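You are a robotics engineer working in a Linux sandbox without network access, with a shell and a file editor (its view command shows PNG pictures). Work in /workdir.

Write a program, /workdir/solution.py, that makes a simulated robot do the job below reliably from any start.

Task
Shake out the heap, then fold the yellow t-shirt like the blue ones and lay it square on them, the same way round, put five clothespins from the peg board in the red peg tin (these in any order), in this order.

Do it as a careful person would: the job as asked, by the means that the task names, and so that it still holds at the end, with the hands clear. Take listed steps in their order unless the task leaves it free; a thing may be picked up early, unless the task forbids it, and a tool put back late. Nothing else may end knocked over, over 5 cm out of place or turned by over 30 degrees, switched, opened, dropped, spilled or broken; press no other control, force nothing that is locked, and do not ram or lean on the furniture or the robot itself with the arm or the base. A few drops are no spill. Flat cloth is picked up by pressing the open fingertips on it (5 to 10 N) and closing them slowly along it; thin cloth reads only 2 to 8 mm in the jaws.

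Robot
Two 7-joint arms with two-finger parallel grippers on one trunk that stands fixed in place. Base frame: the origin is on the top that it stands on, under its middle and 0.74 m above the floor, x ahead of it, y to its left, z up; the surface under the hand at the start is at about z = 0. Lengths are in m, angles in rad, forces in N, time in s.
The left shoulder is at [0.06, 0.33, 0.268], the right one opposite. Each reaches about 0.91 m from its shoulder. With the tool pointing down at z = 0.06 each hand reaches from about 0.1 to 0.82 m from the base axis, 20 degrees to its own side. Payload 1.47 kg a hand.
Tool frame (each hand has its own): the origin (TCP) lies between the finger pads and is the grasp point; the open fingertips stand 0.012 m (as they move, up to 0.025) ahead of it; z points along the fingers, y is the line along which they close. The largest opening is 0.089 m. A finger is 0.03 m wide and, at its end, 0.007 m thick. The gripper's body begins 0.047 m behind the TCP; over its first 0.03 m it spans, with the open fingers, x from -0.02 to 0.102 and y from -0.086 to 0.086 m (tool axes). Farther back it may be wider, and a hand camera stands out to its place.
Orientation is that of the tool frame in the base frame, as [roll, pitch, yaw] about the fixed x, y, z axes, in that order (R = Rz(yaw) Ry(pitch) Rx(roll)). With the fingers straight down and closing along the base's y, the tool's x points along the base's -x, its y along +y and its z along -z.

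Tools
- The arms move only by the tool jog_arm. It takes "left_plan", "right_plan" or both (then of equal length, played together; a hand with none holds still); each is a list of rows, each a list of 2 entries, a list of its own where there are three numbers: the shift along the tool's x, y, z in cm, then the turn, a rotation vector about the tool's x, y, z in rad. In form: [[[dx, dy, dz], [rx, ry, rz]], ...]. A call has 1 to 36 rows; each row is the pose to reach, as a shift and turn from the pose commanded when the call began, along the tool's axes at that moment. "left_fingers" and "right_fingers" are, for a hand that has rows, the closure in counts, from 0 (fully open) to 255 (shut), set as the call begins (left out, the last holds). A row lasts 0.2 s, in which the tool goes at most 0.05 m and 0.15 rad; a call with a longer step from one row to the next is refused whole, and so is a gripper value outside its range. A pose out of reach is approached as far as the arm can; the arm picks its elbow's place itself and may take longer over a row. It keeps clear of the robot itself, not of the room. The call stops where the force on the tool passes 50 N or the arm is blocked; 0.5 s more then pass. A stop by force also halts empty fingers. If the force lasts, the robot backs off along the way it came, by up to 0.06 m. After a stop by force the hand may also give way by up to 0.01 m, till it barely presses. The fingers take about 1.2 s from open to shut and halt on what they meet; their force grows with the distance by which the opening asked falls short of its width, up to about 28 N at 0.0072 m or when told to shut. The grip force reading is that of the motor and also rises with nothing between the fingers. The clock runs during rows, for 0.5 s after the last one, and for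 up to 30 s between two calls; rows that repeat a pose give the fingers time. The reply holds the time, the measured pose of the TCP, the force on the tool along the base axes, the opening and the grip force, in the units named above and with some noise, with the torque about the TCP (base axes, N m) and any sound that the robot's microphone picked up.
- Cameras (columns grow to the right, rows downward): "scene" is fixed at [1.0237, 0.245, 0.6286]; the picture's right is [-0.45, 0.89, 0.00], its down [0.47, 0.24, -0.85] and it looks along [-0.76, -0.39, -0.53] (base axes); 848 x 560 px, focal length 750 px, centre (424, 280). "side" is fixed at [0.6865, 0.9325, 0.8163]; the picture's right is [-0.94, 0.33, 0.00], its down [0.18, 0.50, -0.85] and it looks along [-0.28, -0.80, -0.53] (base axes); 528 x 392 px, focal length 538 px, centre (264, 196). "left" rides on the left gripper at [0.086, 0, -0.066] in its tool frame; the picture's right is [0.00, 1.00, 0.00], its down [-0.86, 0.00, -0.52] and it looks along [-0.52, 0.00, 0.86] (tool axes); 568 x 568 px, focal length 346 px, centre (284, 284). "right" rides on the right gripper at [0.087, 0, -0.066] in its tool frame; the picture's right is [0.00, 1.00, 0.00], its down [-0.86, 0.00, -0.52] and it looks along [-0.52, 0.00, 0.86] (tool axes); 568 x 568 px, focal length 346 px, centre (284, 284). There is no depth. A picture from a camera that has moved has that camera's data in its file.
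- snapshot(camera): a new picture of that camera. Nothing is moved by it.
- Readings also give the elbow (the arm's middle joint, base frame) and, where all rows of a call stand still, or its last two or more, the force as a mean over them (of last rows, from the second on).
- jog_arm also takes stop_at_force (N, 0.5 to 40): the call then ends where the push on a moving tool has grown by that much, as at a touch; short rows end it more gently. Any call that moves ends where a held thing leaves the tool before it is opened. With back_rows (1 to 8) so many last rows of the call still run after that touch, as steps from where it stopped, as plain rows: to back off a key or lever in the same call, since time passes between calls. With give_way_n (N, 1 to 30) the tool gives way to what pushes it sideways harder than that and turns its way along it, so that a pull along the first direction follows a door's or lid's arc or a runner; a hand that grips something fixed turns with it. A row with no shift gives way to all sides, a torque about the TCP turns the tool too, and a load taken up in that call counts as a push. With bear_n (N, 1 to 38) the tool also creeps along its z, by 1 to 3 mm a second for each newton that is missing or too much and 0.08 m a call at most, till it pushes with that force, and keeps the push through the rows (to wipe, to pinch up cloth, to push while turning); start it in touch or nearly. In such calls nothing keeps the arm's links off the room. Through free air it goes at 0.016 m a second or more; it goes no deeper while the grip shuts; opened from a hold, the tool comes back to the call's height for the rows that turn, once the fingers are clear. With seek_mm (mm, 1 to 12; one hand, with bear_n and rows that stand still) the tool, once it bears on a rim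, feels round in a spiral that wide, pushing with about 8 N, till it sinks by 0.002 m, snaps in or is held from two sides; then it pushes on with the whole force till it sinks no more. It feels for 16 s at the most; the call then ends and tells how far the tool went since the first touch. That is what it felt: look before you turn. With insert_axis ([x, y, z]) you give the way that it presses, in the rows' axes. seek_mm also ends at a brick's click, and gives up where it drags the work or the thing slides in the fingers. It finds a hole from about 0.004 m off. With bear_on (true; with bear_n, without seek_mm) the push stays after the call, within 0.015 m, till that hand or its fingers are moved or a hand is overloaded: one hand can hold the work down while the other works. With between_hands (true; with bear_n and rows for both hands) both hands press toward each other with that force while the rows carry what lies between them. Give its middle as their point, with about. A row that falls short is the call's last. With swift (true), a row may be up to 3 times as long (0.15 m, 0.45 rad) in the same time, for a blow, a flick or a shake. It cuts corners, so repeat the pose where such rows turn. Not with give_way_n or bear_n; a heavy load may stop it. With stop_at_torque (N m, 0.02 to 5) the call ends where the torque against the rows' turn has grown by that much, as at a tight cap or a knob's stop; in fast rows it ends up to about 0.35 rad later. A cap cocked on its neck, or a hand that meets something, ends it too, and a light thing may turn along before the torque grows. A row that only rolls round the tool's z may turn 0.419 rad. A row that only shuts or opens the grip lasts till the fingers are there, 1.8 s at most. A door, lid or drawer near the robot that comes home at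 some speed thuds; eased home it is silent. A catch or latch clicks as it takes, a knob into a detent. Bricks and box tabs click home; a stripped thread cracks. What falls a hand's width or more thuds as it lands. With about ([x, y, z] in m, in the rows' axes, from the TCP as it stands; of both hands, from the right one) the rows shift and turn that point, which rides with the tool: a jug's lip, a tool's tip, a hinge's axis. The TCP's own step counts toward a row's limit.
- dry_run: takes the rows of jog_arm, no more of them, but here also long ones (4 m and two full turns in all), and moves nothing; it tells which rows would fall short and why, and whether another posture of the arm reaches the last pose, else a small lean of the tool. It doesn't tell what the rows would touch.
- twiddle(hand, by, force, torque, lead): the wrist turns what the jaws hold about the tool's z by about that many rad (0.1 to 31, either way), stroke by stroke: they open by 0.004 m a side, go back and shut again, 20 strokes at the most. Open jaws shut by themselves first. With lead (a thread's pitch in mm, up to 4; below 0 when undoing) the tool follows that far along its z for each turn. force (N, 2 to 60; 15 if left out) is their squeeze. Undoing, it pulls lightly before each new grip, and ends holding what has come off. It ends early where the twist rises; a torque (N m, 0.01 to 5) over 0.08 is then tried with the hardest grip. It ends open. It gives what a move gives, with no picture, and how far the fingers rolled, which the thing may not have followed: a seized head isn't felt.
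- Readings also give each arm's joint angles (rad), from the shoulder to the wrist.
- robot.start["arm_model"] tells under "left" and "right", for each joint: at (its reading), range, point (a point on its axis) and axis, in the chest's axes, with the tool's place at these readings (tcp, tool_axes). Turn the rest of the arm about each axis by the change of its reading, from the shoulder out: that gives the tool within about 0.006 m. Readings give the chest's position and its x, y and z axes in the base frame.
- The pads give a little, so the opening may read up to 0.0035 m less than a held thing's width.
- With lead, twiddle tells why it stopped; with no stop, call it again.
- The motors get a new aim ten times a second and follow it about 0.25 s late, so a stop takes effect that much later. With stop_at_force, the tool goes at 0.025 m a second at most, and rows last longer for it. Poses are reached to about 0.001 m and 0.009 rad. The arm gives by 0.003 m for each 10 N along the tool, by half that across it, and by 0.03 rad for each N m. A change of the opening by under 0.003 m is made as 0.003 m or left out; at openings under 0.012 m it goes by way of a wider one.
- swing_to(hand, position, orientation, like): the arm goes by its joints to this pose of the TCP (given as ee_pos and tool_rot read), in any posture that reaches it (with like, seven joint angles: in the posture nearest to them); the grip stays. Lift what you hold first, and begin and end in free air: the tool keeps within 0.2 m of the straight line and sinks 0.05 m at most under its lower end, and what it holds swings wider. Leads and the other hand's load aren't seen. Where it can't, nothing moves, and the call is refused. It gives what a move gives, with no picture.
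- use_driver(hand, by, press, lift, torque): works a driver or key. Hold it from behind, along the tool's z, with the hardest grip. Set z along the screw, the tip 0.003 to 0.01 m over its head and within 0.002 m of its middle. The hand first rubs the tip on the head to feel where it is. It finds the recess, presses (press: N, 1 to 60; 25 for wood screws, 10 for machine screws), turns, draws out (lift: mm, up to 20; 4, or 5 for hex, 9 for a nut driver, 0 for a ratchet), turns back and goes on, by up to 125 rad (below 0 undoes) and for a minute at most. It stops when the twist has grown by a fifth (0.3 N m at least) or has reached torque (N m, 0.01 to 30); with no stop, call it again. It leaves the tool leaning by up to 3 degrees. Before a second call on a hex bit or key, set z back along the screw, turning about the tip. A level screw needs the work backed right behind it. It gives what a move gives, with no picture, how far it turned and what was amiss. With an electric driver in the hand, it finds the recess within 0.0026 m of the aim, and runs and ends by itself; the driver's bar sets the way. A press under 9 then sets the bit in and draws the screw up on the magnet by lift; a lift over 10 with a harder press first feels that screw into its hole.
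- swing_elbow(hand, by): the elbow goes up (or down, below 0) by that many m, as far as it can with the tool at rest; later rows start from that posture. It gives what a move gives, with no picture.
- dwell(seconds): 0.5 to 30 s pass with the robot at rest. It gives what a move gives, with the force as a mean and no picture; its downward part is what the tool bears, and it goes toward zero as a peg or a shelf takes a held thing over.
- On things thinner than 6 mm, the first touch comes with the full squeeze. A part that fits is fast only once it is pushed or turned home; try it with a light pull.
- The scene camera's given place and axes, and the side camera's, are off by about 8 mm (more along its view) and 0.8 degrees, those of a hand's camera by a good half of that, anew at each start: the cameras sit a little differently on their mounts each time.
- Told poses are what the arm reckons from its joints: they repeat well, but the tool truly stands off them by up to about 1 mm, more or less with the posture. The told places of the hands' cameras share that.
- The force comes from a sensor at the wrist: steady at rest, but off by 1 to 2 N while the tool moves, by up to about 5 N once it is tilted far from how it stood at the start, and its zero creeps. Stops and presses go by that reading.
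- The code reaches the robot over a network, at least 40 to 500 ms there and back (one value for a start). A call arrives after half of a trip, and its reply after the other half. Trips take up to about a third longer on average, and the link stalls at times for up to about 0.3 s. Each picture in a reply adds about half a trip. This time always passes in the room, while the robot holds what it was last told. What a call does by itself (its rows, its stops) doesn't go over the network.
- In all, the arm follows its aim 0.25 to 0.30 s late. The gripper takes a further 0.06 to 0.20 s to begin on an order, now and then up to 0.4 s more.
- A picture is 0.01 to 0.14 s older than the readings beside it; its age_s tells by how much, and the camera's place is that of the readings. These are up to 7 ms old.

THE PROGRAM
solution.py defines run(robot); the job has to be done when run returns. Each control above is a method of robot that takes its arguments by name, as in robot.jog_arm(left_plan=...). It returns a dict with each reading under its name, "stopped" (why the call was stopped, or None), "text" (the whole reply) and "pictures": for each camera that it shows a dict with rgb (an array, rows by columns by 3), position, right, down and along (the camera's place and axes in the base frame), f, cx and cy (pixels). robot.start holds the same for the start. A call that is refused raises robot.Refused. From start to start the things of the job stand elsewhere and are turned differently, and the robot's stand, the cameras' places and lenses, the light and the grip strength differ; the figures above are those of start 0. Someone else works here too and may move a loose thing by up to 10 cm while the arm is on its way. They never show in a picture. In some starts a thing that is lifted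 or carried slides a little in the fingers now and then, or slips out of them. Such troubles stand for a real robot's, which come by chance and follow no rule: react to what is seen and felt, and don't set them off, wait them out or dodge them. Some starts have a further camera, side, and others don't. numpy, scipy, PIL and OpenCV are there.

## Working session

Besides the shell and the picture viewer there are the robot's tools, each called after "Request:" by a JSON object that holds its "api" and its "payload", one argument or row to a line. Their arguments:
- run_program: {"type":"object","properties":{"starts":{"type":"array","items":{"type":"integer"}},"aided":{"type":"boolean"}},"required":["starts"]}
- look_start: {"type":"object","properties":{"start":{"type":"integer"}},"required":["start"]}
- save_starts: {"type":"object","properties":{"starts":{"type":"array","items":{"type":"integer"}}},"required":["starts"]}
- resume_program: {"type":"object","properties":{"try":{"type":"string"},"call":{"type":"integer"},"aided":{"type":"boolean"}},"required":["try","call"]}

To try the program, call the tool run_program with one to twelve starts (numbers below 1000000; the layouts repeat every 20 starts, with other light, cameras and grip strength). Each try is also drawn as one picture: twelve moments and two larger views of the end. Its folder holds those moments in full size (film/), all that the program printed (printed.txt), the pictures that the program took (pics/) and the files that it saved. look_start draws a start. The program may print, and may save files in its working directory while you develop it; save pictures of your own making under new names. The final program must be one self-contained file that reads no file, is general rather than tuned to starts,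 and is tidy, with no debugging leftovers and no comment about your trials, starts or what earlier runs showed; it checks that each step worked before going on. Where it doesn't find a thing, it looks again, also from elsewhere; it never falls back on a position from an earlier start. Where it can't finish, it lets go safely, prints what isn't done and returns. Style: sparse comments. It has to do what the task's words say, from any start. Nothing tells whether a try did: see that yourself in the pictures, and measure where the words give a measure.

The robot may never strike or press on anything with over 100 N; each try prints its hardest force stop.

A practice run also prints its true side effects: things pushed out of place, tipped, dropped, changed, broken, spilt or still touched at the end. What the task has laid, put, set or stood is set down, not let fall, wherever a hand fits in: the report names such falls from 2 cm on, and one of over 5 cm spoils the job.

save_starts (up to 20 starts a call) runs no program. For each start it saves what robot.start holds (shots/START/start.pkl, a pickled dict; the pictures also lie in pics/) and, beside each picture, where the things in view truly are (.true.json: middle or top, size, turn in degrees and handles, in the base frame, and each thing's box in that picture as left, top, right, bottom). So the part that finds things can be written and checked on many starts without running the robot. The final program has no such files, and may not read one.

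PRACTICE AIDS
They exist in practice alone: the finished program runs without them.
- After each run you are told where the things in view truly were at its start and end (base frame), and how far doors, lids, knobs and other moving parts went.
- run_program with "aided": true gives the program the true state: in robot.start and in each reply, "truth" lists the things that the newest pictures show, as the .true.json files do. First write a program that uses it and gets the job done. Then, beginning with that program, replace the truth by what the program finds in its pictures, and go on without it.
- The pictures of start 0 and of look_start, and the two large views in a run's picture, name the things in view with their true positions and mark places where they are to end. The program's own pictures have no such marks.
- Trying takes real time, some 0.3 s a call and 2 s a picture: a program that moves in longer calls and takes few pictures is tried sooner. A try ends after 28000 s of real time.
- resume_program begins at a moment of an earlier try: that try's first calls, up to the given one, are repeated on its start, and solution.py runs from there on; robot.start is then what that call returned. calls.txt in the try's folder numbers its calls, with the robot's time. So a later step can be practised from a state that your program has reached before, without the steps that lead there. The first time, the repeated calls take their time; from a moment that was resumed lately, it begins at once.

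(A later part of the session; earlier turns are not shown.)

```bash
cd /workdir/dev; sed -n 255,312p job.py; cat peg.py dbg.py
```

```text
        site = self.site(shape, 0, np.arange(-0.4, 0.6, 0.1), [(h, (0, 0)), (h, (0, 0.5))], best=0.3, room=0.07)
        yaw = site.yaw + np.pi / 2 * np.sign(g.yaw - b.azimuth(h, g.xy))
        b.go({h: [b.above(h, 0.2) if grips else b.tips_at(h, g.xy, 0.42, g.yaw), b.tips_at(h, [0.55, 0.2], 0.65, yaw)]}, step=0.08)
        self.shake([h])
        if not b.holds(h):
            raise Mishap("the shirt slipped")
        b.go({h: [b.tips_at(h, site.xy(0, 0.56), 0.53, yaw), b.tips_at(h, site.xy(0, 0.28), 0.28, yaw), b.tips_at(h, site.c, 0.02, yaw)]}, step=0.06)
        self.hands.release({h: -site.v})

    def hang(self, points, inwards, hem=False):
        """Pinch two points, lift them, draw the cloth between them taut and shake it."""
        b = self.bot
        order = (0, 1) if (points[0] - points[1]) @ [0.6, 1] > 0 else (1, 0)
        (p, q), inwards = [points[k] for k in order], [inwards[k] for k in order]
        a0, grips = heading(p - q) - np.pi / 2, []
        for h, here, there, inward in zip(HANDS, (p, q), (q, p), inwards):
            def aloft(g, toward=unit(there - here)):
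                return g.yaw - a0 + (0 if hem else wrap(heading(toward) - heading(g.inward)))

            def extra(g, toward=unit(there - here)):
                facing = max(turn2(g.yaw)[:, 0] @ toward, SIDE[g.h] * np.sin(aloft(g)))
                strain = 2 * max(0, abs(aloft(g) - b.azimuth(g.h, HANG - [0.15, SIDE[g.h] * 0.17])) - 2.2)
                return strain + (-0.1 * facing if hem else 2 * max(0, facing - 0.4) * (norm(p - q) < 0.38))

            grips.append(self.hands.grip(h, here, inward, inset=0.028 if hem else 0.038, extra=extra))
            grips[-1].aloft = aloft(grips[-1])
        self.hands.pinch(*grips)
        self.grips, self.span = grips, norm(grips[0].at - grips[1].at) - 0.015
        mid = (grips[0].at + grips[1].at) / 2
        lift = {g.h: [b.tips_at(g.h, g.at, 0.11, g.yaw)] for g in grips}
        rest = self.path([((mid + HANG) / 2, a0 / 2, 0.36), (HANG, 0, HANG_Z)])
        b.go({h: lift[h] + rest[h] for h in HANDS}, step=0.07, hold=2)
        pull = lambda: (b.force("right")[1] - b.force("left")[1]) / 2
        slack = pull()
        while pull() - slack < 1.5:
            self.span += 0.022
            if self.span > 0.54 or not all(b.holds(h) for h in HANDS):
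                raise Mishap("the shirt slipped")
            b.go(self.path([(HANG, 0, HANG_Z)]), hold=2)
        log('stretched', round(self.span, 3), round(pull() - slack, 2), 'slack', round(slack, 2), 'from', round(norm(grips[0].at - grips[1].at), 3))  # DBG
        self.span -= (pull() - slack - 0.8) / 200
        b.go(self.path([(HANG, 0, HANG_Z)]))
        self.shake(HANDS)
        return -a0

    def path(self, stations):
        def pose(g, middle, a, z):
            xy = middle - turn2(a)[:, 1] * SIDE[g.h] * self.span / 2
            az = self.bot.azimuth(g.h, xy)
            return self.bot.tips_at(g.h, xy, z, np.clip(g.aloft + a, az - 2.7, az + 2.7))
        return {g.h: [pose(g, *station) for station in stations] for g in self.grips}

    def lay(self, site, stations, sweep=None):
        self.bot.go(self.path([(site.xy(0, v), site.yaw, z) for v, z in stations]), step=0.055)
        self.hands.release({h: SIDE[h] * site.u if sweep is None else sweep * site.v for h in HANDS})

    def by_ends(self, cloth, p, q):
        self.hang((p, q), (cloth.inward(p), cloth.inward(q)))


class Pegger:
    """Puts the clothespins in the tin with the right hand."""
    PLACES = ((0.58, -0.24), (0.58, -0.06), (0.36, -0.06), (0.38, -0.3), (0.58, -0.38), (0.22, -0.06), (0.42, 0.14))
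    # Across the tin, turn, height: three side by side, then two on top of them.
    SLOTS = ((-0.015, 0, 0.001), (0.015, 0, 0.001), (0, 0, 0.014), (-0.015, 0.4, 0.017), (0.015, 0.4, 0.017))

    def __init__(self, bot):
        self.bot, self.tin, self.held = bot, None, None
        self.placed = self.misses = 0

    def run(self):
        b, pegs, peg = self.bot, [], None
        b.go({"left": [b.above("left", 0.2), REST]}, step=0.1)
        b.calibrate("right", self.PLACES[0], 0.36, np.pi / 2)
        for _ in range(18):
            try:
                self.find_tin()
                pegs = pegs or self.find_pegs([peg.c] if self.misses and peg else [])
                if not pegs:
                    break
                peg = pegs.pop(self.misses // 2 % len(pegs))
                self.put(self.pick(peg))
                self.placed, self.misses = self.placed + 1, 0
            except Mishap as mishap:
                log('MISHAP', mishap)  # DBG
                pegs, self.misses = [], self.misses + 1
                self.recover()
        else:
            raise Mishap("a clothespin could not be put in the tin")
        if self.placed < len(self.SLOTS):
            raise Mishap(f"only {self.placed} clothespins were put in the tin, and no more were found")

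    def find_tin(self):
        places = ([self.tin.c] if self.tin else []) + list(self.PLACES[2:] + self.PLACES[:2])
        for _ in range(10):
            xy = places.pop(0)
            pic = self.bot.view("right", xy, 0.36)
            tin, mask = find_tin(pic), tin_mask(pic)[0]
            if tin and norm(tin.c - xy) < 0.035:
                log('peg tin', tin.c, round(np.degrees(tin.yaw), 1), round(tin.w, 3), round(tin.l, 3), true('red peg tin'))  # DBG
                self.tin = tin
                return
            places = ([GRID[mask].mean(0)] if mask.any() else []) + places + [xy]
        raise Mishap("the tin was not found")

    def find_pegs(self, first):
        for xy in first + list(self.PLACES[:1 if self.placed >= len(self.SLOTS) else None]):
            pegs = [peg for peg in find_pegs(self.bot.view("right", xy, 0.38)) if self.tin.gap(peg.c) > 0]
            log('peg seen', [(p.c, round(np.degrees(p.yaw)), round(p.score, 2), p.floor) for p in pegs])  # DBG
            if pegs:
                return sorted(pegs, key=lambda peg: norm(peg.c - self.tin.c))
        return []

    def pose(self, xy, z, yaw):
        az = self.bot.azimuth("right", xy)
        return self.bot.tips_at("right", xy, z, az + wrap(2 * (yaw - az)) / 2, PEG, True)

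    def lower(self, xy, z, yaw):
        """Go down gently; gives the height at which the fingertips came to rest."""
        b = self.bot
        goal = self.pose(xy, z, yaw)
        b.go({"right": [goal]}, step=0.005, stop_at_force=5)
        return z + b.pose("right")[0][2] - goal[0][2]

    def pick(self, peg):
        """Take a clothespin across its middle, or after a miss nearer an end; gives how far from the middle."""
        b, h = self.bot, "right"
        b.go({h: [b.above(h, 0.13), self.pose(peg.c, 0.12, peg.yaw)]}, step=0.1, fingers={h: WIDE}, hold=1)
        peg = match_peg(b.snap(h), peg)
        if not peg:
            raise Mishap("the clothespin is gone from its place")
        log('peg pick', peg.c, round(np.degrees(peg.yaw)), round(peg.score, 2), peg.floor, true('clothespin', peg.c))  # DBG
        along = (0, 0, 0.018, -0.018)[self.misses % 4]
        xy = peg.c + along * unit(b.cmd[h][1][:2, 0])
        b.go({h: [self.pose(xy, z, peg.yaw) for z in (0.07, peg.floor + 0.022)]}, step=0.025, fingers={h: 0.028 if self.misses > 1 else 0.036})
        if self.lower(xy, peg.floor + 0.003, peg.yaw) > peg.floor + 0.012:
            raise Mishap("a finger met something beside the clothespin")
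        b.set_fingers([h], 0)
        if not 0.008 < b.opening(h) < 0.021:
            raise Mishap("the grip missed the clothespin")
        self.held = peg
        b.go({h: [self.pose(xy, 0.085, peg.yaw)]}, step=0.025)
        return along

    def put(self, along):
        b, h = self.bot, "right"
        across, turn, height = self.SLOTS[min(self.placed, len(self.SLOTS) - 1)]
        for _ in range(4):
            yaw = self.tin.yaw % np.pi + turn
            xy = self.tin.c + across * turn2(yaw)[:, 1]
            xy = xy + along * unit(self.pose(xy, 0, yaw)[1][:2, 0])
            b.go({h: [self.pose(xy, z, yaw) for z in (0.085, TIN_TOP + 0.015)]}, hold=1)
            if tin_lies_at(b.snap(h), self.tin) and self.lower(xy, TIN_FLOOR + height + 0.003, yaw) < TIN_TOP - 0.006:
                break
            self.find_tin()
        else:
            raise Mishap("the clothespin would not go into the tin")
        log('peg put', self.placed, b.cmd[h][0], 'opening', b.opening(h))  # DBG
        if b.opening(h) < 0.008:
            raise Mishap("the clothespin slipped")
        self.let_go()

    def let_go(self):
        b, h = self.bot, "right"
        b.set_fingers([h], max(b.opening(h), PEG) + 0.009)
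        b.go({h: [b.above(h, 0.12)]}, step=0.025)
        self.held = None

    def recover(self):
        """After a mishap: put back what is still held, open, and rise."""
        b, h, peg = self.bot, "right", self.held
        if peg and b.opening(h) > 0.008:
            b.go({h: [b.above(h, 0.11)] + [self.pose(peg.c, z, peg.yaw) for z in (0.085, 0.03)]})
            self.lower(peg.c, peg.floor + 0.003, peg.yaw)
        self.let_go()
MODEL = {'arm_model': {'left': {'at': [0.70023, -0.29915, 0.11676, 1.93208, 0.03456, 1.50744, -2.33263], 'range': [[-3.05433, 3.05433], [-2.02458, 2.05949], [-3.05433, 3.05433], [-0.05236, 3.15905], [-3.05433, 3.05433], [-1.65806, 3.10669], [-3.05433, 3.05433]], 'point': [[0.06, 0.33, 0.0], [0.06, 0.33, 0.0], [-0.006, 0.3856, 0.28], [0.0281, 0.3489, 0.2954], [0.2654, 0.096, 0.3508], [0.2654, 0.096, 0.3508], [0.3178, 0.041, 0.2537]], 'axis': [[0.0, 0.0, -1.0], [0.6443, 0.7647, 0.0], [0.2254, -0.1899, -0.9556], [0.7251, 0.6878, 0.0343], [-0.6884, 0.7225, 0.064], [0.724, 0.6898, -0.0001], [0.0006, -0.0004, 1.0]], 'slides': [False, False, False, False, False, False, False], 'tcp': [0.3177, 0.041, 0.1039], 'tool_axes': [[-1.0, 0.0007, 0.0006], [0.0007, 1.0, 0.0004], [-0.0006, 0.0004, -1.0]]}, 'right': {'at': [1.21876, -0.91857, -0.6737, 2.25758, -0.52081, 1.66539, -2.42863], 'range': [[-3.05433, 3.05433], [-2.02458, 2.05949], [-3.05433, 3.05433], [-0.05236, 3.15905], [-3.05433, 3.05433], [-1.65806, 3.10669], [-3.05433, 3.05433]], 'point': [[0.06, -0.33, 0.0], [0.06, -0.33, 0.0], [-0.0203, -0.5486, 0.1779], [0.019, -0.5365, 0.2105], [0.2974, -0.347, 0.3101], [0.2974, -0.347, 0.3101], [0.3549, -0.2972, 0.2131]], 'axis': [[0.0, 0.0, 1.0], [-0.9387, 0.3448, 0.0], [-0.2741, -0.746, 0.6069], [-0.603, 0.6249, 0.4959], [0.7531, 0.6509, 0.0955], [-0.654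, 0.7565, 0.0006], [0.0004, 0.0012, -1.0]], 'slides': [False, False, False, False, False, False, False], 'tcp': [0.3549, -0.297, 0.0633], 'tool_axes': [[-1.0, 0.0001, -0.0004], [0.0001, 1.0, 0.0012], [0.0004, 0.0012, -1.0]]}}, 'chest axes': [[1.0, -0.0002, 0.0], [0.0002, 1.0, 0.0], [0.0, 0.0, 1.0]], 'chest position': [-0.0001, 0.0001, 0.2681]}
np.set_printoptions(precision=3, suppress=True, linewidth=220)


def log(*a):
    with open('log.txt', 'a') as f:
        print(*[str(v).replace('np.float64', '').replace('np.float32', '').replace('array', '') for v in a], file=f)


class Log:
    def __init__(self, robot):
        self._r, self.start, self.Refused, self._t0, self._n = robot, robot.start, robot.Refused, time.time(), 0
        self.truth = robot.start.get('truth', [])
        Log.me = self

    def __getattr__(self, name):
        fn = getattr(self._r, name)

        def call(**kw):
            try:
                r = fn(**kw)
            except self.Refused as e:
                self._n += 1
                log('REFUSED', name, e)
                raise
            self._n += 1
            self.truth = r.get('truth', self.truth)
            s = f"[{self._n}] {name} real={time.time() - self._t0:.0f} t={r.get('time_s')} "
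            s += ' '.join(f'{k}={len(v) if k.endswith("plan") else v}' for k, v in kw.items() if k not in ('position', 'orientation', 'like', 'about'))
            if r.get('stopped'):
                s += ' STOP:' + str(r['stopped'])
            for h in HANDS:
                if (h + '_plan' in kw or kw.get('hand') == h) and h + '_ee_pos' in r:
                    s += f"\n      {h[0]} p={r[h + '_ee_pos']} o={r[h + '_opening']} F={r[h + '_wrist_force']} q={r[h + '_joint angles']} ez={r[h + '_elbow'][2]}"
            extra = [l for l in r['text'].split('\n') if not l.startswith(('left_', 'right_', 'chest', 'time_s', 'taken', 'left joints', 'right joints'))]
            if extra:
                s += '\n      ' + ' | '.join(extra)
            log(s)
            return r
        return call

    def tee(self):
        return next((t for t in self.truth if 'yellow' in t['name']), None)


def tee():
    t = Log.me.tee()
    return '' if t is None else f"\n   TRUE c={t['centre']} own={t['own_corners']} neck={t['neck']} top={t['top_z']} corners={t['corners']}"
def true(name, near=(0, 0)):
    ts = [t for t in Log.me.truth if t['name'] == name]
    if not ts:
        return ''
    t = min(ts, key=lambda t: norm(np.array(t.get('centre', t.get('top', [9, 9]))[:2]) - near))
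    return f"TRUE {t.get('centre')} {t.get('yaw', '')}"
```

```bash
cd /workdir/dev; cat see.py model.py find.py
```

```text
RES, X0, Y0, NX, NY = 0.002, 0.0, -0.56, 420, 680
GRID = np.dstack(np.meshgrid(X0 + RES * np.arange(NX), Y0 + RES * np.arange(NY), indexing="ij"))


def cell(xy):
    return (np.asarray(xy)[..., :2] - [X0, Y0]) / RES


def sample(field, xy):
    i = np.rint(cell(xy)).astype(int)
    return field[np.clip(i[..., 0], 0, NX - 1), np.clip(i[..., 1], 0, NY - 1)]


def finger_mask(pic, p, R, opening):
    mask = np.zeros(pic["rgb"].shape[:2], np.uint8)
    for s in (1, -1):
        rings = ((0.022, tip(opening) + 0.006, 0.014), (0.026, -0.02, 0.03), (0.04, -0.045, 0.06))
        pts = np.array([[a * x, s * (opening / 2 + y), z] for x, z, out in rings for a in (1, -1) for y in (-0.008, out)])
        cv2.fillConvexPoly(mask, cv2.convexHull(np.rint(project(pic, p + pts @ R.T)).astype(np.int32)), 1)
    red = cv2.GaussianBlur(pic["rgb"][..., 0], (0, 0), 1)
    mask &= grown(closed(red < 0.55 * np.percentile(red, 70), 5), 3)
    mask[-40:] = 1
    return mask


def plan_view(pic, z):
    """The picture as seen from straight above on the plane at height z, and where it is valid."""
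    P = np.dstack([GRID, np.full((NX, NY), z)])
    u, v = project(pic, P).astype(np.float32).transpose(2, 0, 1)
    free = 1 - pic["fingers"]
    free[[0, -1]], free[:, [0, -1]] = 0, 0
    ok = (cv2.remap(free, u, v, cv2.INTER_NEAREST) > 0) & ((P - pic["position"]) @ pic["along"] > 0.02)
    return cv2.remap(pic["rgb"], u, v, cv2.INTER_LINEAR), ok


def chroma(rgb):
    L = np.log(cv2.GaussianBlur(rgb.astype(np.float32), (0, 0), 0.7) + 4)
    return L[..., 0] - L[..., 1], L[..., 1] - L[..., 2]


def lightness(rgb):
    return np.log(rgb[..., :2].astype(np.float32).sum(2) + 20)


def is_yellow(rg, gb):
    return (gb - 1.3 * rg > 0.25) & (gb > 0.55) & (rg > 0.05)


def tints(pic, z):
    """A plan view, its redness and warmth relative to the table's wood, and its valid part."""
    rgb, ok = plan_view(pic, z)
    rg, gb = chroma(rgb)
    wood = ok & ~is_yellow(rg, gb) & (rg > 0.12) & (rg < 0.7) & (gb > 0.12)
    if wood.sum() < 100:
        return rgb, 0 * rg, 0 * rg, ok & False
    return rgb, rg - np.median(rg[wood]), rg + gb - np.median((rg + gb)[wood]), ok


def disc(r):
    return cv2.getStructuringElement(cv2.MORPH_ELLIPSE, (2 * r + 1, 2 * r + 1))


def opened(mask, r):
    return cv2.morphologyEx(mask.astype(np.uint8), cv2.MORPH_OPEN, disc(r)) > 0


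def closed(mask, r):
    return cv2.morphologyEx(mask.astype(np.uint8), cv2.MORPH_CLOSE, disc(r)) > 0


def grown(mask, r):
    return cv2.dilate(mask.astype(np.uint8), disc(r)) > 0


def blobs(mask):
    n, lab, stats, _ = cv2.connectedComponentsWithStats(mask.astype(np.uint8))
    return (lab == 1 + k for k in np.argsort(-stats[1:, 4]))


def biggest(mask):
    return next(blobs(mask), mask & False)


def area(mask):
    return mask.sum() * RES ** 2


def outline(mask):
    c = max(cv2.findContours(mask.astype(np.uint8), cv2.RETR_EXTERNAL, cv2.CHAIN_APPROX_NONE)[0], key=len)[:, 0]
    return GRID[c[:, 1], c[:, 0]]


def hull(mask):
    out = np.zeros(mask.shape, np.uint8)
    if mask.any():
        cv2.fillConvexPoly(out, cv2.convexHull(cv2.findNonZero(mask.astype(np.uint8))), 1)
    return out > 0


def whole(mask, ok):
    return mask.any() and not (grown(mask, 2) & ~ok).any()


def distance(mask):
    """Distance to the mask, negative inside it."""
    outside, inside = (cv2.distanceTransform(m.astype(np.uint8), cv2.DIST_L2, 5) for m in (~mask, mask))
    return np.clip((outside - inside) * RES, -1, 1)


def shirt_mask(rgb, ok):
    """The yellow shirt and the red motif on its chest."""
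    rg, gb = chroma(rgb)
    yellow = opened(ok & is_yellow(rg, gb), 1)
    near, motif = grown(biggest(yellow), 3), yellow & False
    for blob in blobs(opened(ok & (rg > 0.75), 1)):
        if area(blob) < 0.007 and near[grown(blob, 3) & ~blob].mean() > 0.5:
            motif |= blob
    return ndi.binary_fill_holes(biggest(closed(yellow | grown(motif, 1), 1))), motif


class Cloth:
    """The yellow shirt in a picture from above."""

    def __init__(self, pic, z=0.004):
        self.pic = pic
        self.rgb, ok = plan_view(pic, z)
        self.mask, self.motif = shirt_mask(self.rgb, ok)
        self.area = area(self.mask)
        self.found = self.area > 0.004
        if self.found:
            self.whole = whole(self.mask, ok)
            self.edge = outline(self.mask)
            self.pts = GRID[self.mask]
            self.centre = self.pts.mean(0)
            self.fill = cv2.filter2D(self.mask.astype(np.float32), -1, disc(18) / np.float32(disc(18).sum()))

    def corner(self, guess, outward, r=0.04):
        near = self.edge[norm(self.edge - guess) < r]
        p = near[np.argmax(near @ outward)] if len(near) else None
        return p if p is not None and sample(self.fill, p) < 0.42 else None

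    def hem(self, a, b, r=0.04):
        """The hem's corners, if they lie free near these two places."""
        along = unit(a - b)
        out = np.array([along[1], -along[0]])
        out *= np.sign(out @ (a - self.centre))
        a, b = self.corner(a, out + along, r), self.corner(b, out - along, r)
        return (a, b) if a is not None and b is not None and 0.235 < norm(a - b) < 0.36 else None

    def inward(self, p, r=0.04):
        return unit(self.pts[norm(self.pts - p) < r].mean(0) - p)

    def ends(self):
        e = self.edge[::2]
        i, j = np.unravel_index(np.argmax(norm(e[:, None] - e)), (len(e), len(e)))
        return e[i], e[j]

    def tips(self):
        """Corners of the outline, sharpest first."""
        fill, out = sample(self.fill, self.edge), []
        for k in np.argsort(fill):
            if fill[k] < 0.48 and all(norm(self.edge[k] - p) > 0.04 for p in out):
                out.append(self.edge[k])
        return out


class Room:
    """What stands on the table besides the shirt, and where the table ends."""

    def __init__(self, posts):
        self.taken, self.bare = np.zeros((2, NX, NY), bool)
        self.posts = np.min([norm(GRID - p) for p in posts], 0)

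    def update(self, pic):
        rgb, red, warm, ok = tints(pic, 0.0)
        ok &= ~grown(shirt_mask(rgb, ok)[0], 3) & (self.posts > 0.12)
        glare = rgb[..., 0] > 240
        thing = opened(ok & (warm < -0.3 - 0.2 * glare), 1) | grown(opened(ok & (red > 0.35), 1), 2)
        self.taken = ndi.binary_fill_holes(opened(closed(np.where(ok, thing, self.taken), 6), 4))
        self.bare |= biggest(opened(ok & ~self.taken, 6))
        table = hull(self.bare) | (GRID[..., 0] < 0.3)
        self.to_edge = distance(~table)
        self.to_thing = np.minimum(distance(self.taken & (self.to_edge > 0.012)), self.posts - 0.075)
# The flat shirt: u across it, v from the hem to the collar.
HALF = np.array([[0.158, 0.0], [0.158, 0.25], [0.2, 0.24], [0.25, 0.322], [0.135, 0.388], [0.052, 0.427], [0.03, 0.411]])
SHAPE = np.vstack([HALF, HALF[::-1] * [-1, 1]])
KEYS = np.array([[0.158, 0.0], [-0.158, 0.0], [0.25, 0.322], [-0.25, 0.322]])
MIDDLE = np.array([0.0, 0.215])


def clip(poly, n, d):
    s, out = poly @ n - d, []
    for k in range(len(poly)):
        if s[k - 1] * s[k] < 0:
            out.append(poly[k - 1] + (poly[k] - poly[k - 1]) * s[k - 1] / (s[k - 1] - s[k]))
        if s[k] <= 0:
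            out.append(poly[k])
    return np.array(out)


def folded(a, d):
    """The shirt's parts and corners when it is folded once along a line."""
    n = np.array([np.cos(a), np.sin(a)])
    keys, shape = KEYS - MIDDLE, SHAPE - MIDDLE
    parts = [clip(shape, n, d), clip(shape, -n, -d)]
    over = lambda P: P - 2 * np.maximum(P @ n - d, 0)[:, None] * n
    return [over(p) for p in parts if len(p) > 2], over(keys)


def paint(polys, size=160, res=0.005):
    im = np.zeros((size, size), np.uint8)
    for p in polys:
        cv2.fillPoly(im, [np.rint((p[:, ::-1] / res + size / 2) * 16).astype(np.int32)], 1, shift=4)
    return im > 0


def polar(mask):
    c = np.argwhere(mask).mean(0)
    im = cv2.warpPolar(mask.astype(np.float32), (24, 72), (c[1], c[0]), 72, cv2.INTER_LINEAR + cv2.WARP_FILL_OUTLIERS)
    return (c - len(mask) / 2) * 0.005, im * np.sqrt(np.arange(24) + 0.5)


class Fit:
    """The flat or once folded shirt that best explains an outline."""
    bank = None

    def __init__(self, cloth, flat=False):
        self.origin = cloth.centre
        self.seen = paint([cloth.edge - self.origin])
        if Fit.bank is None:
            lines = [(0.0, 0.4)] + [(a, d) for a in np.radians(np.arange(0, 360, 10)) for d in np.arange(-0.06, 0.2, 0.02)]
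            views = [polar(paint(folded(a, d)[0])) for a, d in lines]
            Fit.bank = lines, [v[0] for v in views], np.array([v[1] for v in views])
        lines, mids, rings = Fit.bank
        rings = rings[:1] if flat else rings
        ring = polar(self.seen)[1]
        turns = np.array([np.roll(ring, k, 0).ravel() for k in range(72)])
        cost = (rings ** 2).sum((1, 2))[:, None] - 2 * rings.reshape(len(rings), -1) @ turns.T
        tries = []
        for i, k in zip(*np.unravel_index(np.argsort(cost, None)[:400], cost.shape)):
            yaw = np.radians(5 * k)
            x = np.r_[-turn2(yaw) @ mids[i], yaw, lines[i]]
            keys = self.place(x)[1]
            if len(tries) < (3 if flat else 8) and all(self.apart(keys, self.place(t)[1]) > 0.07 for t in tries):
                tries.append(x)
        self.score, self.x = max((self.refine(x, flat) for x in tries), key=lambda r: r[0])
        parts, keys = self.place(self.x)
        self.parts = [p + self.origin for p in parts]  # DBG
        self.keys, self.up = keys + self.origin, turn2(self.x[2])[:, 1]

    @staticmethod
    def apart(a, b):
        return min(np.linalg.norm(a - b[o], axis=1).max() for o in ([0, 1, 2, 3], [1, 0, 3, 2]))

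    def place(self, x):
        parts, keys = folded(x[3], x[4])
        T = turn2(x[2]).T
        return [p @ T + x[:2] for p in parts], keys @ T + x[:2]

    def match(self, x):
        m = paint(self.place(x)[0])
        return (m & self.seen).sum() / (m | self.seen).sum()

    def refine(self, x, flat):
        best, steps = self.match(x), np.diag([0.01, 0.01, 0.06, 0.08, 0.012])[:3 if flat else 5]
        for scale in (1, 0.5, 0.25):
            for _ in range(8):
                before = best
                for s in np.vstack([steps, -steps]) * scale:
                    v = self.match(x + s)
                    if v > best:
                        best, x = v, x + s
                if best == before:
                    break
        return best, x




def camera_offset(a, b):
    """How far the first of two views from one place, turned about the vertical, puts things off."""
    views = []
    for pic in (a, b):
        rgb, ok = plan_view(pic, 0.0)
        g = np.log(rgb.astype(np.float32).sum(2) + 30)
        g = np.clip(cv2.GaussianBlur(g, (0, 0), 0.8) - cv2.GaussianBlur(g, (0, 0), 4), -0.06, 0.06)
        near = norm(GRID - pic["position"][:2]) < 0.45 * pic["position"][2]
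        views.append(g * (ok & near))
    i, j = np.rint(cell(a["position"])).astype(int)
    A, B = (np.pad(v, 160)[i:i + 320, j:j + 320] for v in views)
    score = cv2.matchTemplate(B, A[20:-20, 20:-20], cv2.TM_CCOEFF_NORMED)
    fine = cv2.resize(score, None, fx=5, fy=5, interpolation=cv2.INTER_CUBIC)
    shift = ((np.array(np.unravel_index(np.argmax(fine), fine.shape)) + 0.5) / 5 - 20.5) * RES
    offset = np.linalg.solve(turn2(heading(b["right"]) - heading(a["right"])) - np.eye(2), shift)
    return offset if score.max() > 0.4 else np.zeros(2)


class Box:
    """A rectangle on the table: centre, axis along its length, width, length."""

    def __init__(self, centre, axis, width, length):
        self.c, self.v, self.w, self.l = np.asarray(centre, float), unit(axis), width, length
        self.u = np.array([self.v[1], -self.v[0]])
        self.yaw = heading(self.v)

    @staticmethod
    def round(mask, like=None):
        c, (l, w), a = cv2.minAreaRect(outline(mask).astype(np.float32))
        v = turn2(np.radians(a))[:, 0]
        if (w > l) if like is None else abs(v @ like) < 0.707:
            v, w, l = np.array([-v[1], v[0]]), l, w
        return Box(c, v if like is None or v @ like > 0 else -v, w + RES, l + RES)

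    @staticmethod
    def snug(pts, like):
        """The smallest rectangle round an area, leaving out small tabs."""
        boxes = []
        for a in np.radians(np.arange(-25, 25.1, 0.5)):
            box = Box([0, 0], turn2(a) @ like, 0, 0)
            low, high = np.percentile(box.uv(pts), [2, 98], axis=0)
            boxes.append(Box(box.xy(*(low + high) / 2), box.v, *(high - low) / 0.94))
        return min(boxes, key=lambda box: box.w * box.l)

    def xy(self, u, v):
        return self.c + np.multiply.outer(u, self.u) + np.multiply.outer(v, self.v)

    def uv(self, p):
        return (np.asarray(p)[..., :2] - self.c) @ np.array([self.u, self.v]).T

    def gap(self, p):
        d = np.abs(self.uv(p)) - [self.w / 2, self.l / 2]
        return norm(np.maximum(d, 0)) + np.minimum(d.max(-1), 0)


def blue_mask(pic):
    _, red, warm, ok = tints(pic, PILE_TOP - 0.006)
    core = biggest(opened(ok & (warm < -0.74), 12))
    if area(core) < 0.008:
        return core & False, ok
    return ndi.binary_fill_holes(biggest(opened(ok & grown(core, 12) & (warm < 0.62 * np.median(warm[core])), 2))), ok


def find_pile(pic):
    """The top blue shirt, with its axis from the collar to the fold."""
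    mask, ok = blue_mask(pic)
    if not whole(mask, ok):
        return None
    box = Box.round(mask)
    if not (0.15 < box.w < 0.25 and 0.19 < box.l < 0.29):
        return None
    u, v = box.uv(GRID[mask]).T
    notch = [np.max(s * v[abs(u) < 0.4 * box.w]) - np.max(s * v[abs(u) < 0.006]) for s in (1, -1)]
    # The rounded rims lie in shadow and add to the size that is seen.
    return Box(box.c, box.v * (-1 if notch[0] > notch[1] else 1), box.w + 0.005, box.l + 0.011)


def creases(cloth, box):
    """How steep the shading on a folded shirt is, away from its rim, collar and motif."""
    plain = ~grown(~is_yellow(*chroma(cloth.rgb)), 5) & (box.gap(GRID) < -0.022) & (norm(GRID - box.xy(0, -box.l / 2)) > 0.085)
    return np.percentile(ndi.gaussian_gradient_magnitude(lightness(cloth.rgb), 1.5)[plain], 97) if plain.any() else 1.0


def collar_offset(cloth, box):
    """How far the arc of the collar's seam lies to the side of a folded shirt's middle."""
    light = cv2.GaussianBlur(lightness(cloth.rgb), (0, 0), 0.5)
    seams = cv2.GaussianBlur(np.minimum(cv2.morphologyEx(light, cv2.MORPH_BLACKHAT, disc(2)), 0.04), (0, 0), 0.7)
    u, v, half, t = np.meshgrid(np.arange(-0.05, 0.05, 0.001), np.arange(0.04, 0.08, 0.002), np.arange(0.036, 0.058, 0.004), np.linspace(-1, 1, 31))
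    score = sample(seams, box.xy(u + half * t, v - 0.04 * t ** 2 - box.l / 2)).mean(-1)
    return u[..., 0].flat[np.argmax(score)]


def blue_beyond(cloth, box):
    """How far blue cloth shows beyond a folded shirt."""
    _, _, warm, ok = tints(cloth.pic, PILE_TOP - 0.006)
    blue = opened(ok & (warm < -0.74), 2)
    gaps = [box.gap(GRID[blob]) for blob in blobs(blue & (box.gap(GRID) < 0.07))]
    return max((g.max() for g in gaps if g.min() < 0.01), default=0.0)


def tin_mask(pic):
    _, red, warm, ok = tints(pic, TIN_TOP)
    mask = ndi.binary_fill_holes(biggest(closed(opened(ok & (red > 0.35), 1), 2)))
    return mask & (area(mask) > 0.006), ok


def find_tin(pic):
    mask, ok = tin_mask(pic)
    box = Box.round(mask) if whole(mask, ok) else None
    return box if box and 0.085 < box.w < 0.14 and 0.125 < box.l < 0.185 else None


def tin_lies_at(pic, tin):
    _, red, _, ok = tints(pic, TIN_TOP)
    gap = tin.gap(GRID)
    inside, around = (np.mean(red[ok & (abs(gap - d) < 0.004)] > 0.3) for d in (-0.009, 0.011))
    log('peg check', round(inside, 2), round(around, 2))  # DBG
    return inside > 0.45 and around < 0.15


def peg_bars(pic):
    """Light wooden bars with shadow on both sides, and what each lies on."""
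    rgb, red, warm, ok = tints(pic, 0.02)
    light = cv2.morphologyEx(lightness(rgb), cv2.MORPH_CLOSE, disc(1))
    wooden = (ok & (warm > -0.45) & (abs(red) < 0.3) & ~is_yellow(*chroma(rgb))).astype(np.float32)
    ticks = RES * np.arange(-28, 29)
    spots = np.dstack(np.meshgrid(ticks, ticks, indexing="ij"))
    best, angle = np.zeros((2, NX, NY), np.float32)

    def mean(field, *boxes):
        kernels = [np.clip(0.5 - box.gap(spots) / RES, 0, 1).astype(np.float32) for box in boxes]
        return cv2.filter2D(field, -1, sum(s * k / k.sum() for s, k in zip((1, -1), kernels)))

    for a in np.radians(np.arange(0, 180, 6)):
        bar = Box([0, 0], turn2(a)[:, 0], 0.011, 0.094)
        steps = [mean(light, Box(bar.xy(0, 0), bar.v, 0.011, 0.08), Box(bar.xy(u, 0), bar.v, 0.004, 0.08)) for u in (-0.011, 0.011)]
        score = np.minimum(np.mean(steps, 0), 3 * np.min(steps, 0) + 0.1) * (mean(wooden, bar) > 0.7)
        angle[score > best] = a
        best = np.maximum(best, score)
    for _ in range(24):
        at = np.unravel_index(np.argmax(best), best.shape)
        if best[at] < 0.04:
            return
        bar = Box(GRID[at], turn2(angle[at])[:, 0], PEG, 0.096)
        bar.floor = BOARD_TOP * (np.median(warm[abs(bar.gap(GRID) - 0.008) < 0.003]) < -0.35)
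        best[Box(bar.c, bar.v, 0.026, 0.08).gap(GRID) < 0] = 0
        yield bar


def peg_patterns():
    """The top of a clothespin in millimetres, with its neck: on its side, or upright with its slot; head either way."""
    v, u = np.mgrid[-53:54, -12:13]
    solid = (abs(u) < 7.5) & (abs(v) < 48) & (abs(v - 31.5) > 2)
    shapes = [cv2.GaussianBlur(shape.astype(np.float32), (0, 0), 1) for shape in (solid, solid & ((abs(u) > 1) | (v > 4)))]
    return [(way, shape - cv2.GaussianBlur(shape, (0, 0), 4)) for shape in shapes for way in (1, -1)]


def match_peg(pic, bar):
    """The clothespin that lies about where this bar does, if there is one."""
    light = lightness(pic["rgb"])
    v, u = np.mgrid[-93:94, -22:23] * 0.001
    patterns, fits = peg_patterns(), []
    for a in np.radians(np.arange(-7.5, 8, 1.5)):
        frame = Box(bar.c, turn2(a) @ bar.v, 0, 0)
        x, y = project(pic, np.dstack([frame.xy(u, v), 0 * u + bar.floor + PEG - 0.001])).astype(np.float32).transpose(2, 0, 1)
        patch = cv2.remap(light, x, y, cv2.INTER_LINEAR, borderMode=cv2.BORDER_REPLICATE)
        sharp = np.tanh((patch - cv2.GaussianBlur(patch, (0, 0), 4)) / 0.15)
        for way, pattern in patterns:
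            _, score, _, (i, j) = cv2.minMaxLoc(cv2.matchTemplate(sharp, pattern[::way], cv2.TM_CCOEFF_NORMED))
            fits.append((score, frame.xy(u[0, i + 12], v[j + 53, 0]), frame.v, patch[j:j + 107, i + 7:i + 18].mean(1)[::way]))
    score, centre, axis, spine = max(fits, key=lambda fit: fit[0])
    neck = 80 + np.argmin(spine[80:90])
    if score < 0.53 or min(spine[neck - 8:neck].max(), spine[neck:neck + 9].max()) - spine[neck] < 0.15:
        return None
    peg = Box(centre, axis, PEG, 0.096)
    peg.score, peg.floor = score, bar.floor
    return peg


def find_pegs(pic):
    pegs = []
    for peg in sorted(filter(None, (match_peg(pic, bar) for bar in peg_bars(pic))), key=lambda peg: -peg.score):
        if norm(peg.c - pic["position"][:2]) < 0.58 * pic["position"][2] and all(other.gap(peg.c) > 0.003 for other in pegs):
            pegs.append(peg)
    return pegs


def shirt_frame(cloth, fit):
    """The flat shirt's own axes, from the middle of its hem toward its collar."""
    frame = Box(fit.keys[:2].mean(0), fit.up, 0, 0)
    for _ in range(3):
        u, v = frame.uv(cloth.edge).T
        sides = [np.median(u[(v > 0.04) & (v < 0.2) & (k * u > 0.06)]) for k in (1, -1)]
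        neck = np.mean([cloth.edge[np.argmax(np.where((k * u > 0.02) & (k * u < 0.08), v, -1))] for k in (1, -1)], 0)
        waist = frame.xy(np.mean(sides), 0.12)
        hem = waist + unit(neck - waist) * (np.median(v[(abs(u) < 0.12) & (v < 0.1)]) - 0.12)
        frame = Box(hem, neck - waist, sides[0] - sides[1], norm(neck - hem))
    return frame


def sleeve_tip(cloth, frame, side):
    u, v = frame.uv(cloth.edge).T
    return cloth.edge[np.argmax(np.where(v > 0.2, side * u + 0.1 * v, -1))]


def waist(cloth, frame, side):
    u, v = frame.uv(cloth.edge).T
    return cloth.edge[np.argmax(np.where(abs(v - 0.04) < 0.004, side * u, -1))]


def motif_shows(pic, xy, z, yaw):
    """Whether this camera sees the motif on a shirt that hangs from its hem."""
    across, drop = np.meshgrid(np.arange(-0.07, 0.07, 0.003), np.arange(0.17, 0.34, 0.003))
    u, v = project(pic, np.dstack([xy + across[..., None] * turn2(yaw)[:, 1], z - drop])).astype(np.float32).transpose(2, 0, 1)
    rg, gb = chroma(cv2.remap(pic["rgb"], u, v, cv2.INTER_LINEAR))
    log('motif', round((rg > np.median(rg) + 0.4).mean(), 3), 'yellow', round(is_yellow(rg, gb).mean(), 2))  # DBG
    return (rg > np.median(rg) + 0.4).mean() > 0.04
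```

```bash
cd /workdir; ls; d=$(ls -d */033_start123 033_start123 2>/dev/null | head -1); echo $d; awk '/^\[84\]/,/^\[92\]/' $d/log.txt | cut -c1-330; echo ------; d=$(ls -d */033_start142 033_start142 2>/dev/null | head -1); awk '/^\[353\]/,/^\[365\]/' $d/log.txt | cut -c1-300
```

```text
__pycache__
dev
pics
runs
shots
solution.py
start0
tmp
runs/033_start123
[84] jog_arm real=1017 t=153.1 swift=True left_plan=11 left_fingers=0 right_plan=11 right_fingers=0
      l p=[0.3117, 0.1796, 0.4988] o=0.089 F=[-1.0, -0.2, -0.2] q=[0.021, -0.946, 0.333, 2.108, 0.117, 1.417, 0.305] ez=0.4801
      r p=[0.4394, -0.3005, 0.2999] o=0.0883 F=[0.4, 0.4, 0.2] q=[0.209, -0.335, -0.113, 2.169, -0.038, 1.306, 0.014] ez=0.5622
[85] snapshot real=1018 t=None camera=left
flatfit 0.425
STATE crosswise flat False score 0.74 area 0.06 hem (([0.256, 0.282]), ([0.558, 0.242])) corners [None, None, None, None] len 0.375 up False 
pinch [('left', ([0.539, 0.239]), (-0.13), 0, (0.1)), ('right', ([0.273, 0.274]), (-0.13), 0, (-0.03))]
[86] jog_arm real=1022 t=156.9 swift=True left_plan=10 left_fingers=125 right_plan=10 right_fingers=125
      l p=[0.5406, 0.2406, 0.0818] o=0.0461 F=[-0.5, 0.0, 0.2] q=[-0.084, 0.283, 0.276, 2.154, -0.119, 0.717, 0.141] ez=0.535
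      r p=[0.2731, 0.2741, 0.0808] o=0.0454 F=[0.5, 0.2, 0.1] q=[0.956, 0.771, 0.382, 1.41, -0.311, 1.016, 1.534] ez=0.4439
[87] jog_arm real=1026 t=157.9 left_plan=2 right_plan=2
      l p=[0.5419, 0.2413, 0.0327] o=0.0461 F=[-0.9, -0.2, 0.4] q=[-0.063, 0.394, 0.244, 2.166, -0.171, 0.595, 0.176] ez=0.5189
      r p=[0.2733, 0.2735, 0.0305] o=0.0454 F=[0.2, 0.1, 0.7] q=[0.97, 0.848, 0.354, 1.426, -0.332, 0.927, 1.548] ez=0.4249
[88] jog_arm real=1033 t=159.1 bear_n=7.15 left_plan=3 right_plan=3
      l p=[0.5416, 0.241, 0.0252] o=0.0461 F=[-1.2, 0.2, 4.7] q=[-0.061, 0.41, 0.241, 2.168, -0.176, 0.576, 0.178] ez=0.5161
      r p=[0.2737, 0.2749, 0.0259] o=0.0461 F=[-0.3, -1.1, 6.8] q=[0.974, 0.86, 0.351, 1.419, -0.335, 0.922, 1.548] ez=0.4221
[89] jog_arm real=1045 t=160.5 bear_n=7.15 left_plan=4 left_fingers=255 right_plan=4 right_fingers=255
      l p=[0.54, 0.2185, 0.0266] o=0.0038 F=[-1.5, 0.8, 7.5] q=[-0.014, 0.415, 0.243, 2.155, -0.188, 0.586, 0.237] ez=0.5149
      r p=[0.2717, 0.2534, 0.0275] o=0.0038 F=[0.5, 0.4, 7.0] q=[0.944, 0.784, 0.354, 1.555, -0.335, 0.855, 1.555] ez=0.4411
[90] jog_arm real=1096 t=162.7 swift=True left_plan=13 right_plan=13 STOP:stopped in row 9 (right hand): the force on the tool passed its limit at 50 N (the readings are from after the stop); the commanded pose is now the measured one
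      l p=[0.5219, 0.286, 0.3807] o=0.0032 F=[-1.1, 0.2, 5.8] q=[-0.11, -0.049, 0.197, 1.662, 0.012, 1.511, 0.791] ez=0.563
      r p=[0.3386, 0.1185, 0.3723] o=0.0035 F=[0.5, -0.3, -1.1] q=[0.579, 0.216, 0.522, 1.391, -0.117, 1.559, 0.403] ez=0.544
      stops so far: 1, the hardest at 50 N | stopped in row 9 (right hand): the force on the tool passed its limit at 50 N (the readings are from after the stop); the commanded pose is now the measured one
MISHAP stopped in row 9 (right hand): the force on the tool passed its limit at 50 N (the readings are from after the stop); the commanded pose is now the measured one
[91] jog_arm real=1113 t=164.7 left_plan=6 right_plan=6
      l p=[0.5178, 0.2841, 0.1137] o=0.0032 F=[-0.4, 0.2, 0.3] q=[-0.091, 0.127, 0.192, 2.246, -0.031, 0.764, 0.82] ez=0.5521
      r p=[0.3382, 0.1192, 0.1221] o=0.0035 F=[0.1, 0.2, 0.1] q=[0.583, 0.346, 0.471, 1.962, -0.218, 0.873, 0.482] ez=0.5281
      stops so far: 1, the hardest at 50 N
[92] jog_arm real=1123 t=166.3 left_plan=1 left_fingers=168 right_plan=1 right_fingers=168
------
[353] jog_arm real=4295 t=650.4 swift=True left_plan=8 right_plan=8
      l p=[0.4484, 0.3961, 0.5663] o=0.0032 F=[0.2, -1.2, -0.4] q=[-0.274, 0.017, 0.105, 0.99, 0.002, 2.082, -0.162] ez=0.5601
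      r p=[0.4449, -0.0604, 0.5669] o=0.0032 F=[0.3, 1.4, 0.2] q=[1.456, 0.099, -0.963, 1.016, 0.115, 1.82, -2.588] ez=0.5569
      stops so far: 1, the hardest at 50 N
site [0.26 0.22] -0.15 clear 0.037 score 0.033
[354] jog_arm real=4341 t=655.6 swift=True left_plan=18 right_plan=18
      l p=[0.2974, 0.4439, 0.0414] o=0.0032 F=[0.1, -1.1, 0.2] q=[-0.445, -0.251, -0.005, 2.939, 0.01, 0.497, -0.602] ez=0.565
      r p=[0.2256, -0.0034, 0.0416] o=0.0032 F=[0.7, 1.3, 0.6] q=[1.787, 0.058, -0.675, 2.627, 0.086, 0.469, -1.95] ez=0.5581
      stops so far: 1, the hardest at 50 N
[355] jog_arm real=4362 t=657.8 left_plan=1 left_fingers=180 right_plan=1 right_fingers=180
      l p=[0.2974, 0.4439, 0.0414] o=0.026 F=[0.5, 0.6, -0.1] q=[-0.443, -0.251, -0.005, 2.939, 0.009, 0.497, -0.609] ez=0.565
      r p=[0.2257, -0.0034, 0.0416] o=0.0265 F=[0.4, 0.0, 0.3] q=[1.787, 0.058, -0.674, 2.627, 0.086, 0.469, -1.95] ez=0.5581
      stops so far: 1, the hardest at 50 N
[356] jog_arm real=4372 t=659.3 left_plan=4 right_plan=4
      l p=[0.3013, 0.4788, 0.0796] o=0.026 F=[0.0, 0.4, -0.2] q=[-0.494, -0.328, -0.065, 2.847, -0.031, 0.665, -0.681] ez=0.562
      r p=[0.2194, -0.0393, 0.0789] o=0.0265 F=[0.1, 0.1, 0.1] q=[1.684, -0.225, -0.651, 2.724, -0.236, 0.604, -1.747] ez=0.5629
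      stops so far: 1, the hardest at 50 N
[357] jog_arm real=4376 t=662.1 swift=True left_plan=11 left_fingers=0 right_plan=11 right_fingers=0
      l p=[0.3118, 0.1792, 0.4987] o=0.0888 F=[0.2, 0.6, -0.8] q=[-0.347, -1.072, 0.419, 2.096, 0.38, 1.491, 0.056] ez=0.4508
      r p=[0.439, -0.3012, 0.2994] o=0.0888 F=[0.5, -0.1, 0.3] q=[0.71, -0.4, -0.532, 2.171, -0.204, 1.323, 0.171] ez=0.5561
      stops so far: 1, the hardest at 50 N
[358] snapshot real=4378 t=None camera=left
[359] jog_arm real=4380 t=663.7 swift=True left_plan=3 left_fingers=0 right_plan=3 right_fingers=0
      l p=[0.2617, 0.2191, 0.499] o=0.0888 F=[0.3, 0.4, -0.7] q=[-0.279, -1.199, 0.288, 2.159, 0.318, 1.59, 0.007] ez=0.4209
      r p=[0.4387, -0.3002, 0.2991] o=0.0888 F=[0.4, 0.0, 0.3] q=[0.712, -0.401, -0.531, 2.171, -0.204, 1.323, 0.169] ez=0.555
      stops so far: 1, the hardest at 50 N
[360] snapshot real=4381 t=None camera=left
flatfit 0.594
STATE ends flat False score 0.91 area 0.086 hem (([ 0.226, -0.022]), ([0.454, 0.058])) corners [([0.498, 0.388]), None, ([0.448, 0.052]), ([ 0.226, -0.022])] len 0.492 up False 
pinch [('left', ([0.435, 0.057]), (-2.8), 0, (0.01)), ('right', ([ 0.241, -0.011]), (0.34), 0, (-0.06))]
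[361] jog_arm real=4387 t=667.7 swift=True left_plan=11 left_fingers=125 right_plan=11 right_fingers=125
      l p=[0.4339, 0.0592, 0.0816] o=0.0456 F=[-8.5, 12.3, 5.5] q=[0.206, 0.209, 0.417, 2.271, -0.108, 0.668, -2.152] ez=0.5451
      r p=[0.2423, -0.0175, 0.0767] o=0.0456 F=[8.9, -12.0, -5.2] q=[1.035, -0.07, -0.009, 2.616, 0.079, 0.607, 0.689] ez=0.5639
      stops so far: 1, the hardest at 50 N
[362] jog_arm real=4392 t=668.9 left_plan=2 right_plan=2
      l p=[0.434, 0.0625, 0.0319] o=0.0456 F=[-13.5, 22.4, 11.9] q=[0.213, 0.332, 0.389, 2.293, -0.201, 0.536, -2.08] ez=0.5289
      r p=[0.2445, -0.0188, 0.0276] o=0.0456 F=[13.2, -21.6, -8.3] q=[1.005, 0.084, 0.024, 2.639, 0.054, 0.426, 0.679] ez=0.5561
      stops so far: 1, the hardest at 50 N
[363] jog_arm real=4403 t=670.1 bear_n=7.5695076338108205 left_plan=3 right_plan=3
      l p=[0.4352, 0.0644, 0.0317] o=0.0456 F=[-9.8, 23.5, 6.4] q=[0.213, 0.33, 0.386, 2.297, -0.204, 0.532, -2.079] ez=0.5289
      r p=[0.2465, -0.0152, 0.0243] o=0.048 F=[9.3, -24.5, 13.2] q=[0.995, 0.096, 0.037, 2.644, 0.031, 0.38, 0.709] ez=0.555
      stops so far: 1, the hardest at 50 N
[364] jog_arm real=4414 t=671.3 bear_n=7.5695076338108205 left_plan=4 left_fingers=255 right_plan=4 right_fingers=255 STOP:stopped in row 4 (right hand): the force on the tool passed its limit at 50 N (the readings are from after the stop) (hand on the other arm); the commanded pose is now the measu
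      l p=[0.4288, 0.0755, 0.032] o=0.0024 F=[0.0, 0.4, 0.6] q=[0.176, 0.3, 0.403, 2.344, -0.173, 0.506, -2.135] ez=0.5341
      r p=[0.241, -0.0019, 0.028] o=0.0028 F=[1.3, 0.3, 5.3] q=[1.0, 0.103, 0.059, 2.618, 0.059, 0.398, 0.733] ez=0.5541
      stops so far: 2, the hardest at 50 N | stopped in row 4 (right hand): the force on the tool passed its limit at 50 N (the readings are from after the stop) (hand on the other arm); the commanded pose is now the measured one
MISHAP stopped in row 4 (right hand): the force on the tool passed its limit at 50 N (the readings are from after the stop) (hand on the other arm); the commanded pose is now the measured one
[365] jog_arm real=4436 t=673.7 left_plan=1 left_fingers=168 right_plan=1 right_fingers=168
```

```bash
cd /workdir; for s in 123 124 127 128 129 130 132 134 136 139 140 142; do d=$(ls -d */033_start$s 033_start$s 2>/dev/null | head -1); grep -h "^stretched" $d/log.txt | awk '$2<0.34{printf "%s/%s ", $7,$2}'; echo; done; grep -h "^RESULT" */033_start*/log.txt | cut -c1-150
```

```text
0.257/0.286 0.249/0.3 0.288/0.317 0.225/0.254 0.251/0.28 0.252/0.281 0.256/0.285 0.274/0.303 0.266/0.295 0.278/0.285 0.281/0.31 0.271/0.3 0.256/0.285 0.268/0.297 
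0.267/0.296 0.264/0.293 0.276/0.305 0.253/0.282 0.274/0.325 0.268/0.297 0.268/0.297 
0.265/0.294 0.264/0.293 0.245/0.274 0.262/0.291 0.279/0.308 0.277/0.306 
0.268/0.297 0.274/0.303 0.267/0.296 0.278/0.307 0.266/0.295 0.278/0.307 0.269/0.276 0.269/0.298 0.268/0.297 
0.267/0.296 0.281/0.31 
0.262/0.291 0.273/0.302 0.27/0.299 0.261/0.29 
0.259/0.288 0.271/0.3 
0.254/0.283 0.259/0.288 0.275/0.304 
0.262/0.291 0.261/0.29 0.267/0.296 0.271/0.3 0.264/0.293 0.275/0.304 
0.263/0.292 0.271/0.3 
0.262/0.291 0.277/0.306 0.275/0.304 0.282/0.311 0.276/0.305 0.278/0.307 
0.27/0.299 0.282/0.311 0.271/0.3 0.268/0.297 0.279/0.308 
RESULT off [-0.006 -0.008] turn -8.0 edges [-0.005 -0.008  0.015  0.007] blue 0.013 None
RESULT off [-0.009 -0.005] turn -8.0 edges [-0.002 -0.012  0.012  0.013] blue 0.048 the folded shirt has not the size of the blue ones
RESULT off [0.004 0.001] turn 1.0 edges [-0.001 -0.005 -0.004 -0.003] blue 0.015 None
RESULT off [-0.007 -0.006] turn -4.0 edges [-0.009 -0.008  0.011  0.006] blue 0.0 the folded shirt is not smooth
RESULT off [0.002 0.001] turn 0.0 edges [-0.002  0.003 -0.007  0.005] blue 0.0 the folded shirt is not smooth
RESULT off [-0.008 -0.002] turn -7.0 edges [-0.004 -0.002  0.008  0.004] blue 0.0 the folded shirt is not smooth
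RESULT off [0.009 0.006] turn 6.5 edges [ 0.013 -0.     0.006  0.002] blue 0.0 None
RESULT off [-0.003 -0.001] turn -3.5 edges [ 0.006 -0.004  0.013  0.001] blue 0.0 the folded shirt is not smooth
RESULT off [ 0.011 -0.001] turn 2.5 edges [ 0.024 -0.01  -0.004  0.001] blue 0.0 None
RESULT off [-0.003 -0.002] turn -3.5 edges [-0.005 -0.005  0.003  0.002] blue 0.0 None
RESULT off [-0.002 -0.006] turn -6.0 edges [ 0.005 -0.003  0.008  0.006] blue 0.0 None
RESULT off [-0.007 -0.009] turn -6.5 edges [ 0.011 -0.004  0.01   0.017] blue 0.0 the folded shirt is not square
RESULT off [-0.003 -0.001] turn -2.5 edges [ 0.006 -0.002  0.006  0.005] blue 0.0 None
RESULT off [-0.001 -0.   ] turn 1.5 edges [ 0.001 -0.007  0.011  0.001] blue 0.0 None
RESULT off [-0.003 -0.006] turn -4.5 edges [-0.002 -0.003  0.013  0.011] blue 0.0 None
RESULT off [-0.005 -0.002] turn -6.0 edges [-0.006 -0.007  0.003 -0.   ] blue 0.013 the folded shirt is not smooth
RESULT off [-0.005 -0.008] turn -7.0 edges [ 0.005 -0.006  0.017  0.014] blue 0.013 None
RESULT off [-0.002 -0.008] turn -4.5 edges [ 0.004 -0.002  0.003  0.016] blue 0.0 None
RESULT off [ 0.007 -0.006] turn 2.0 edges [ 0.004 -0.007 -0.003  0.011] blue 0.0 None
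RESULT off [ 0.003 -0.   ] turn 1.5 edges [ 0.011 -0.004  0.002  0.004] blue 0.0 None
```

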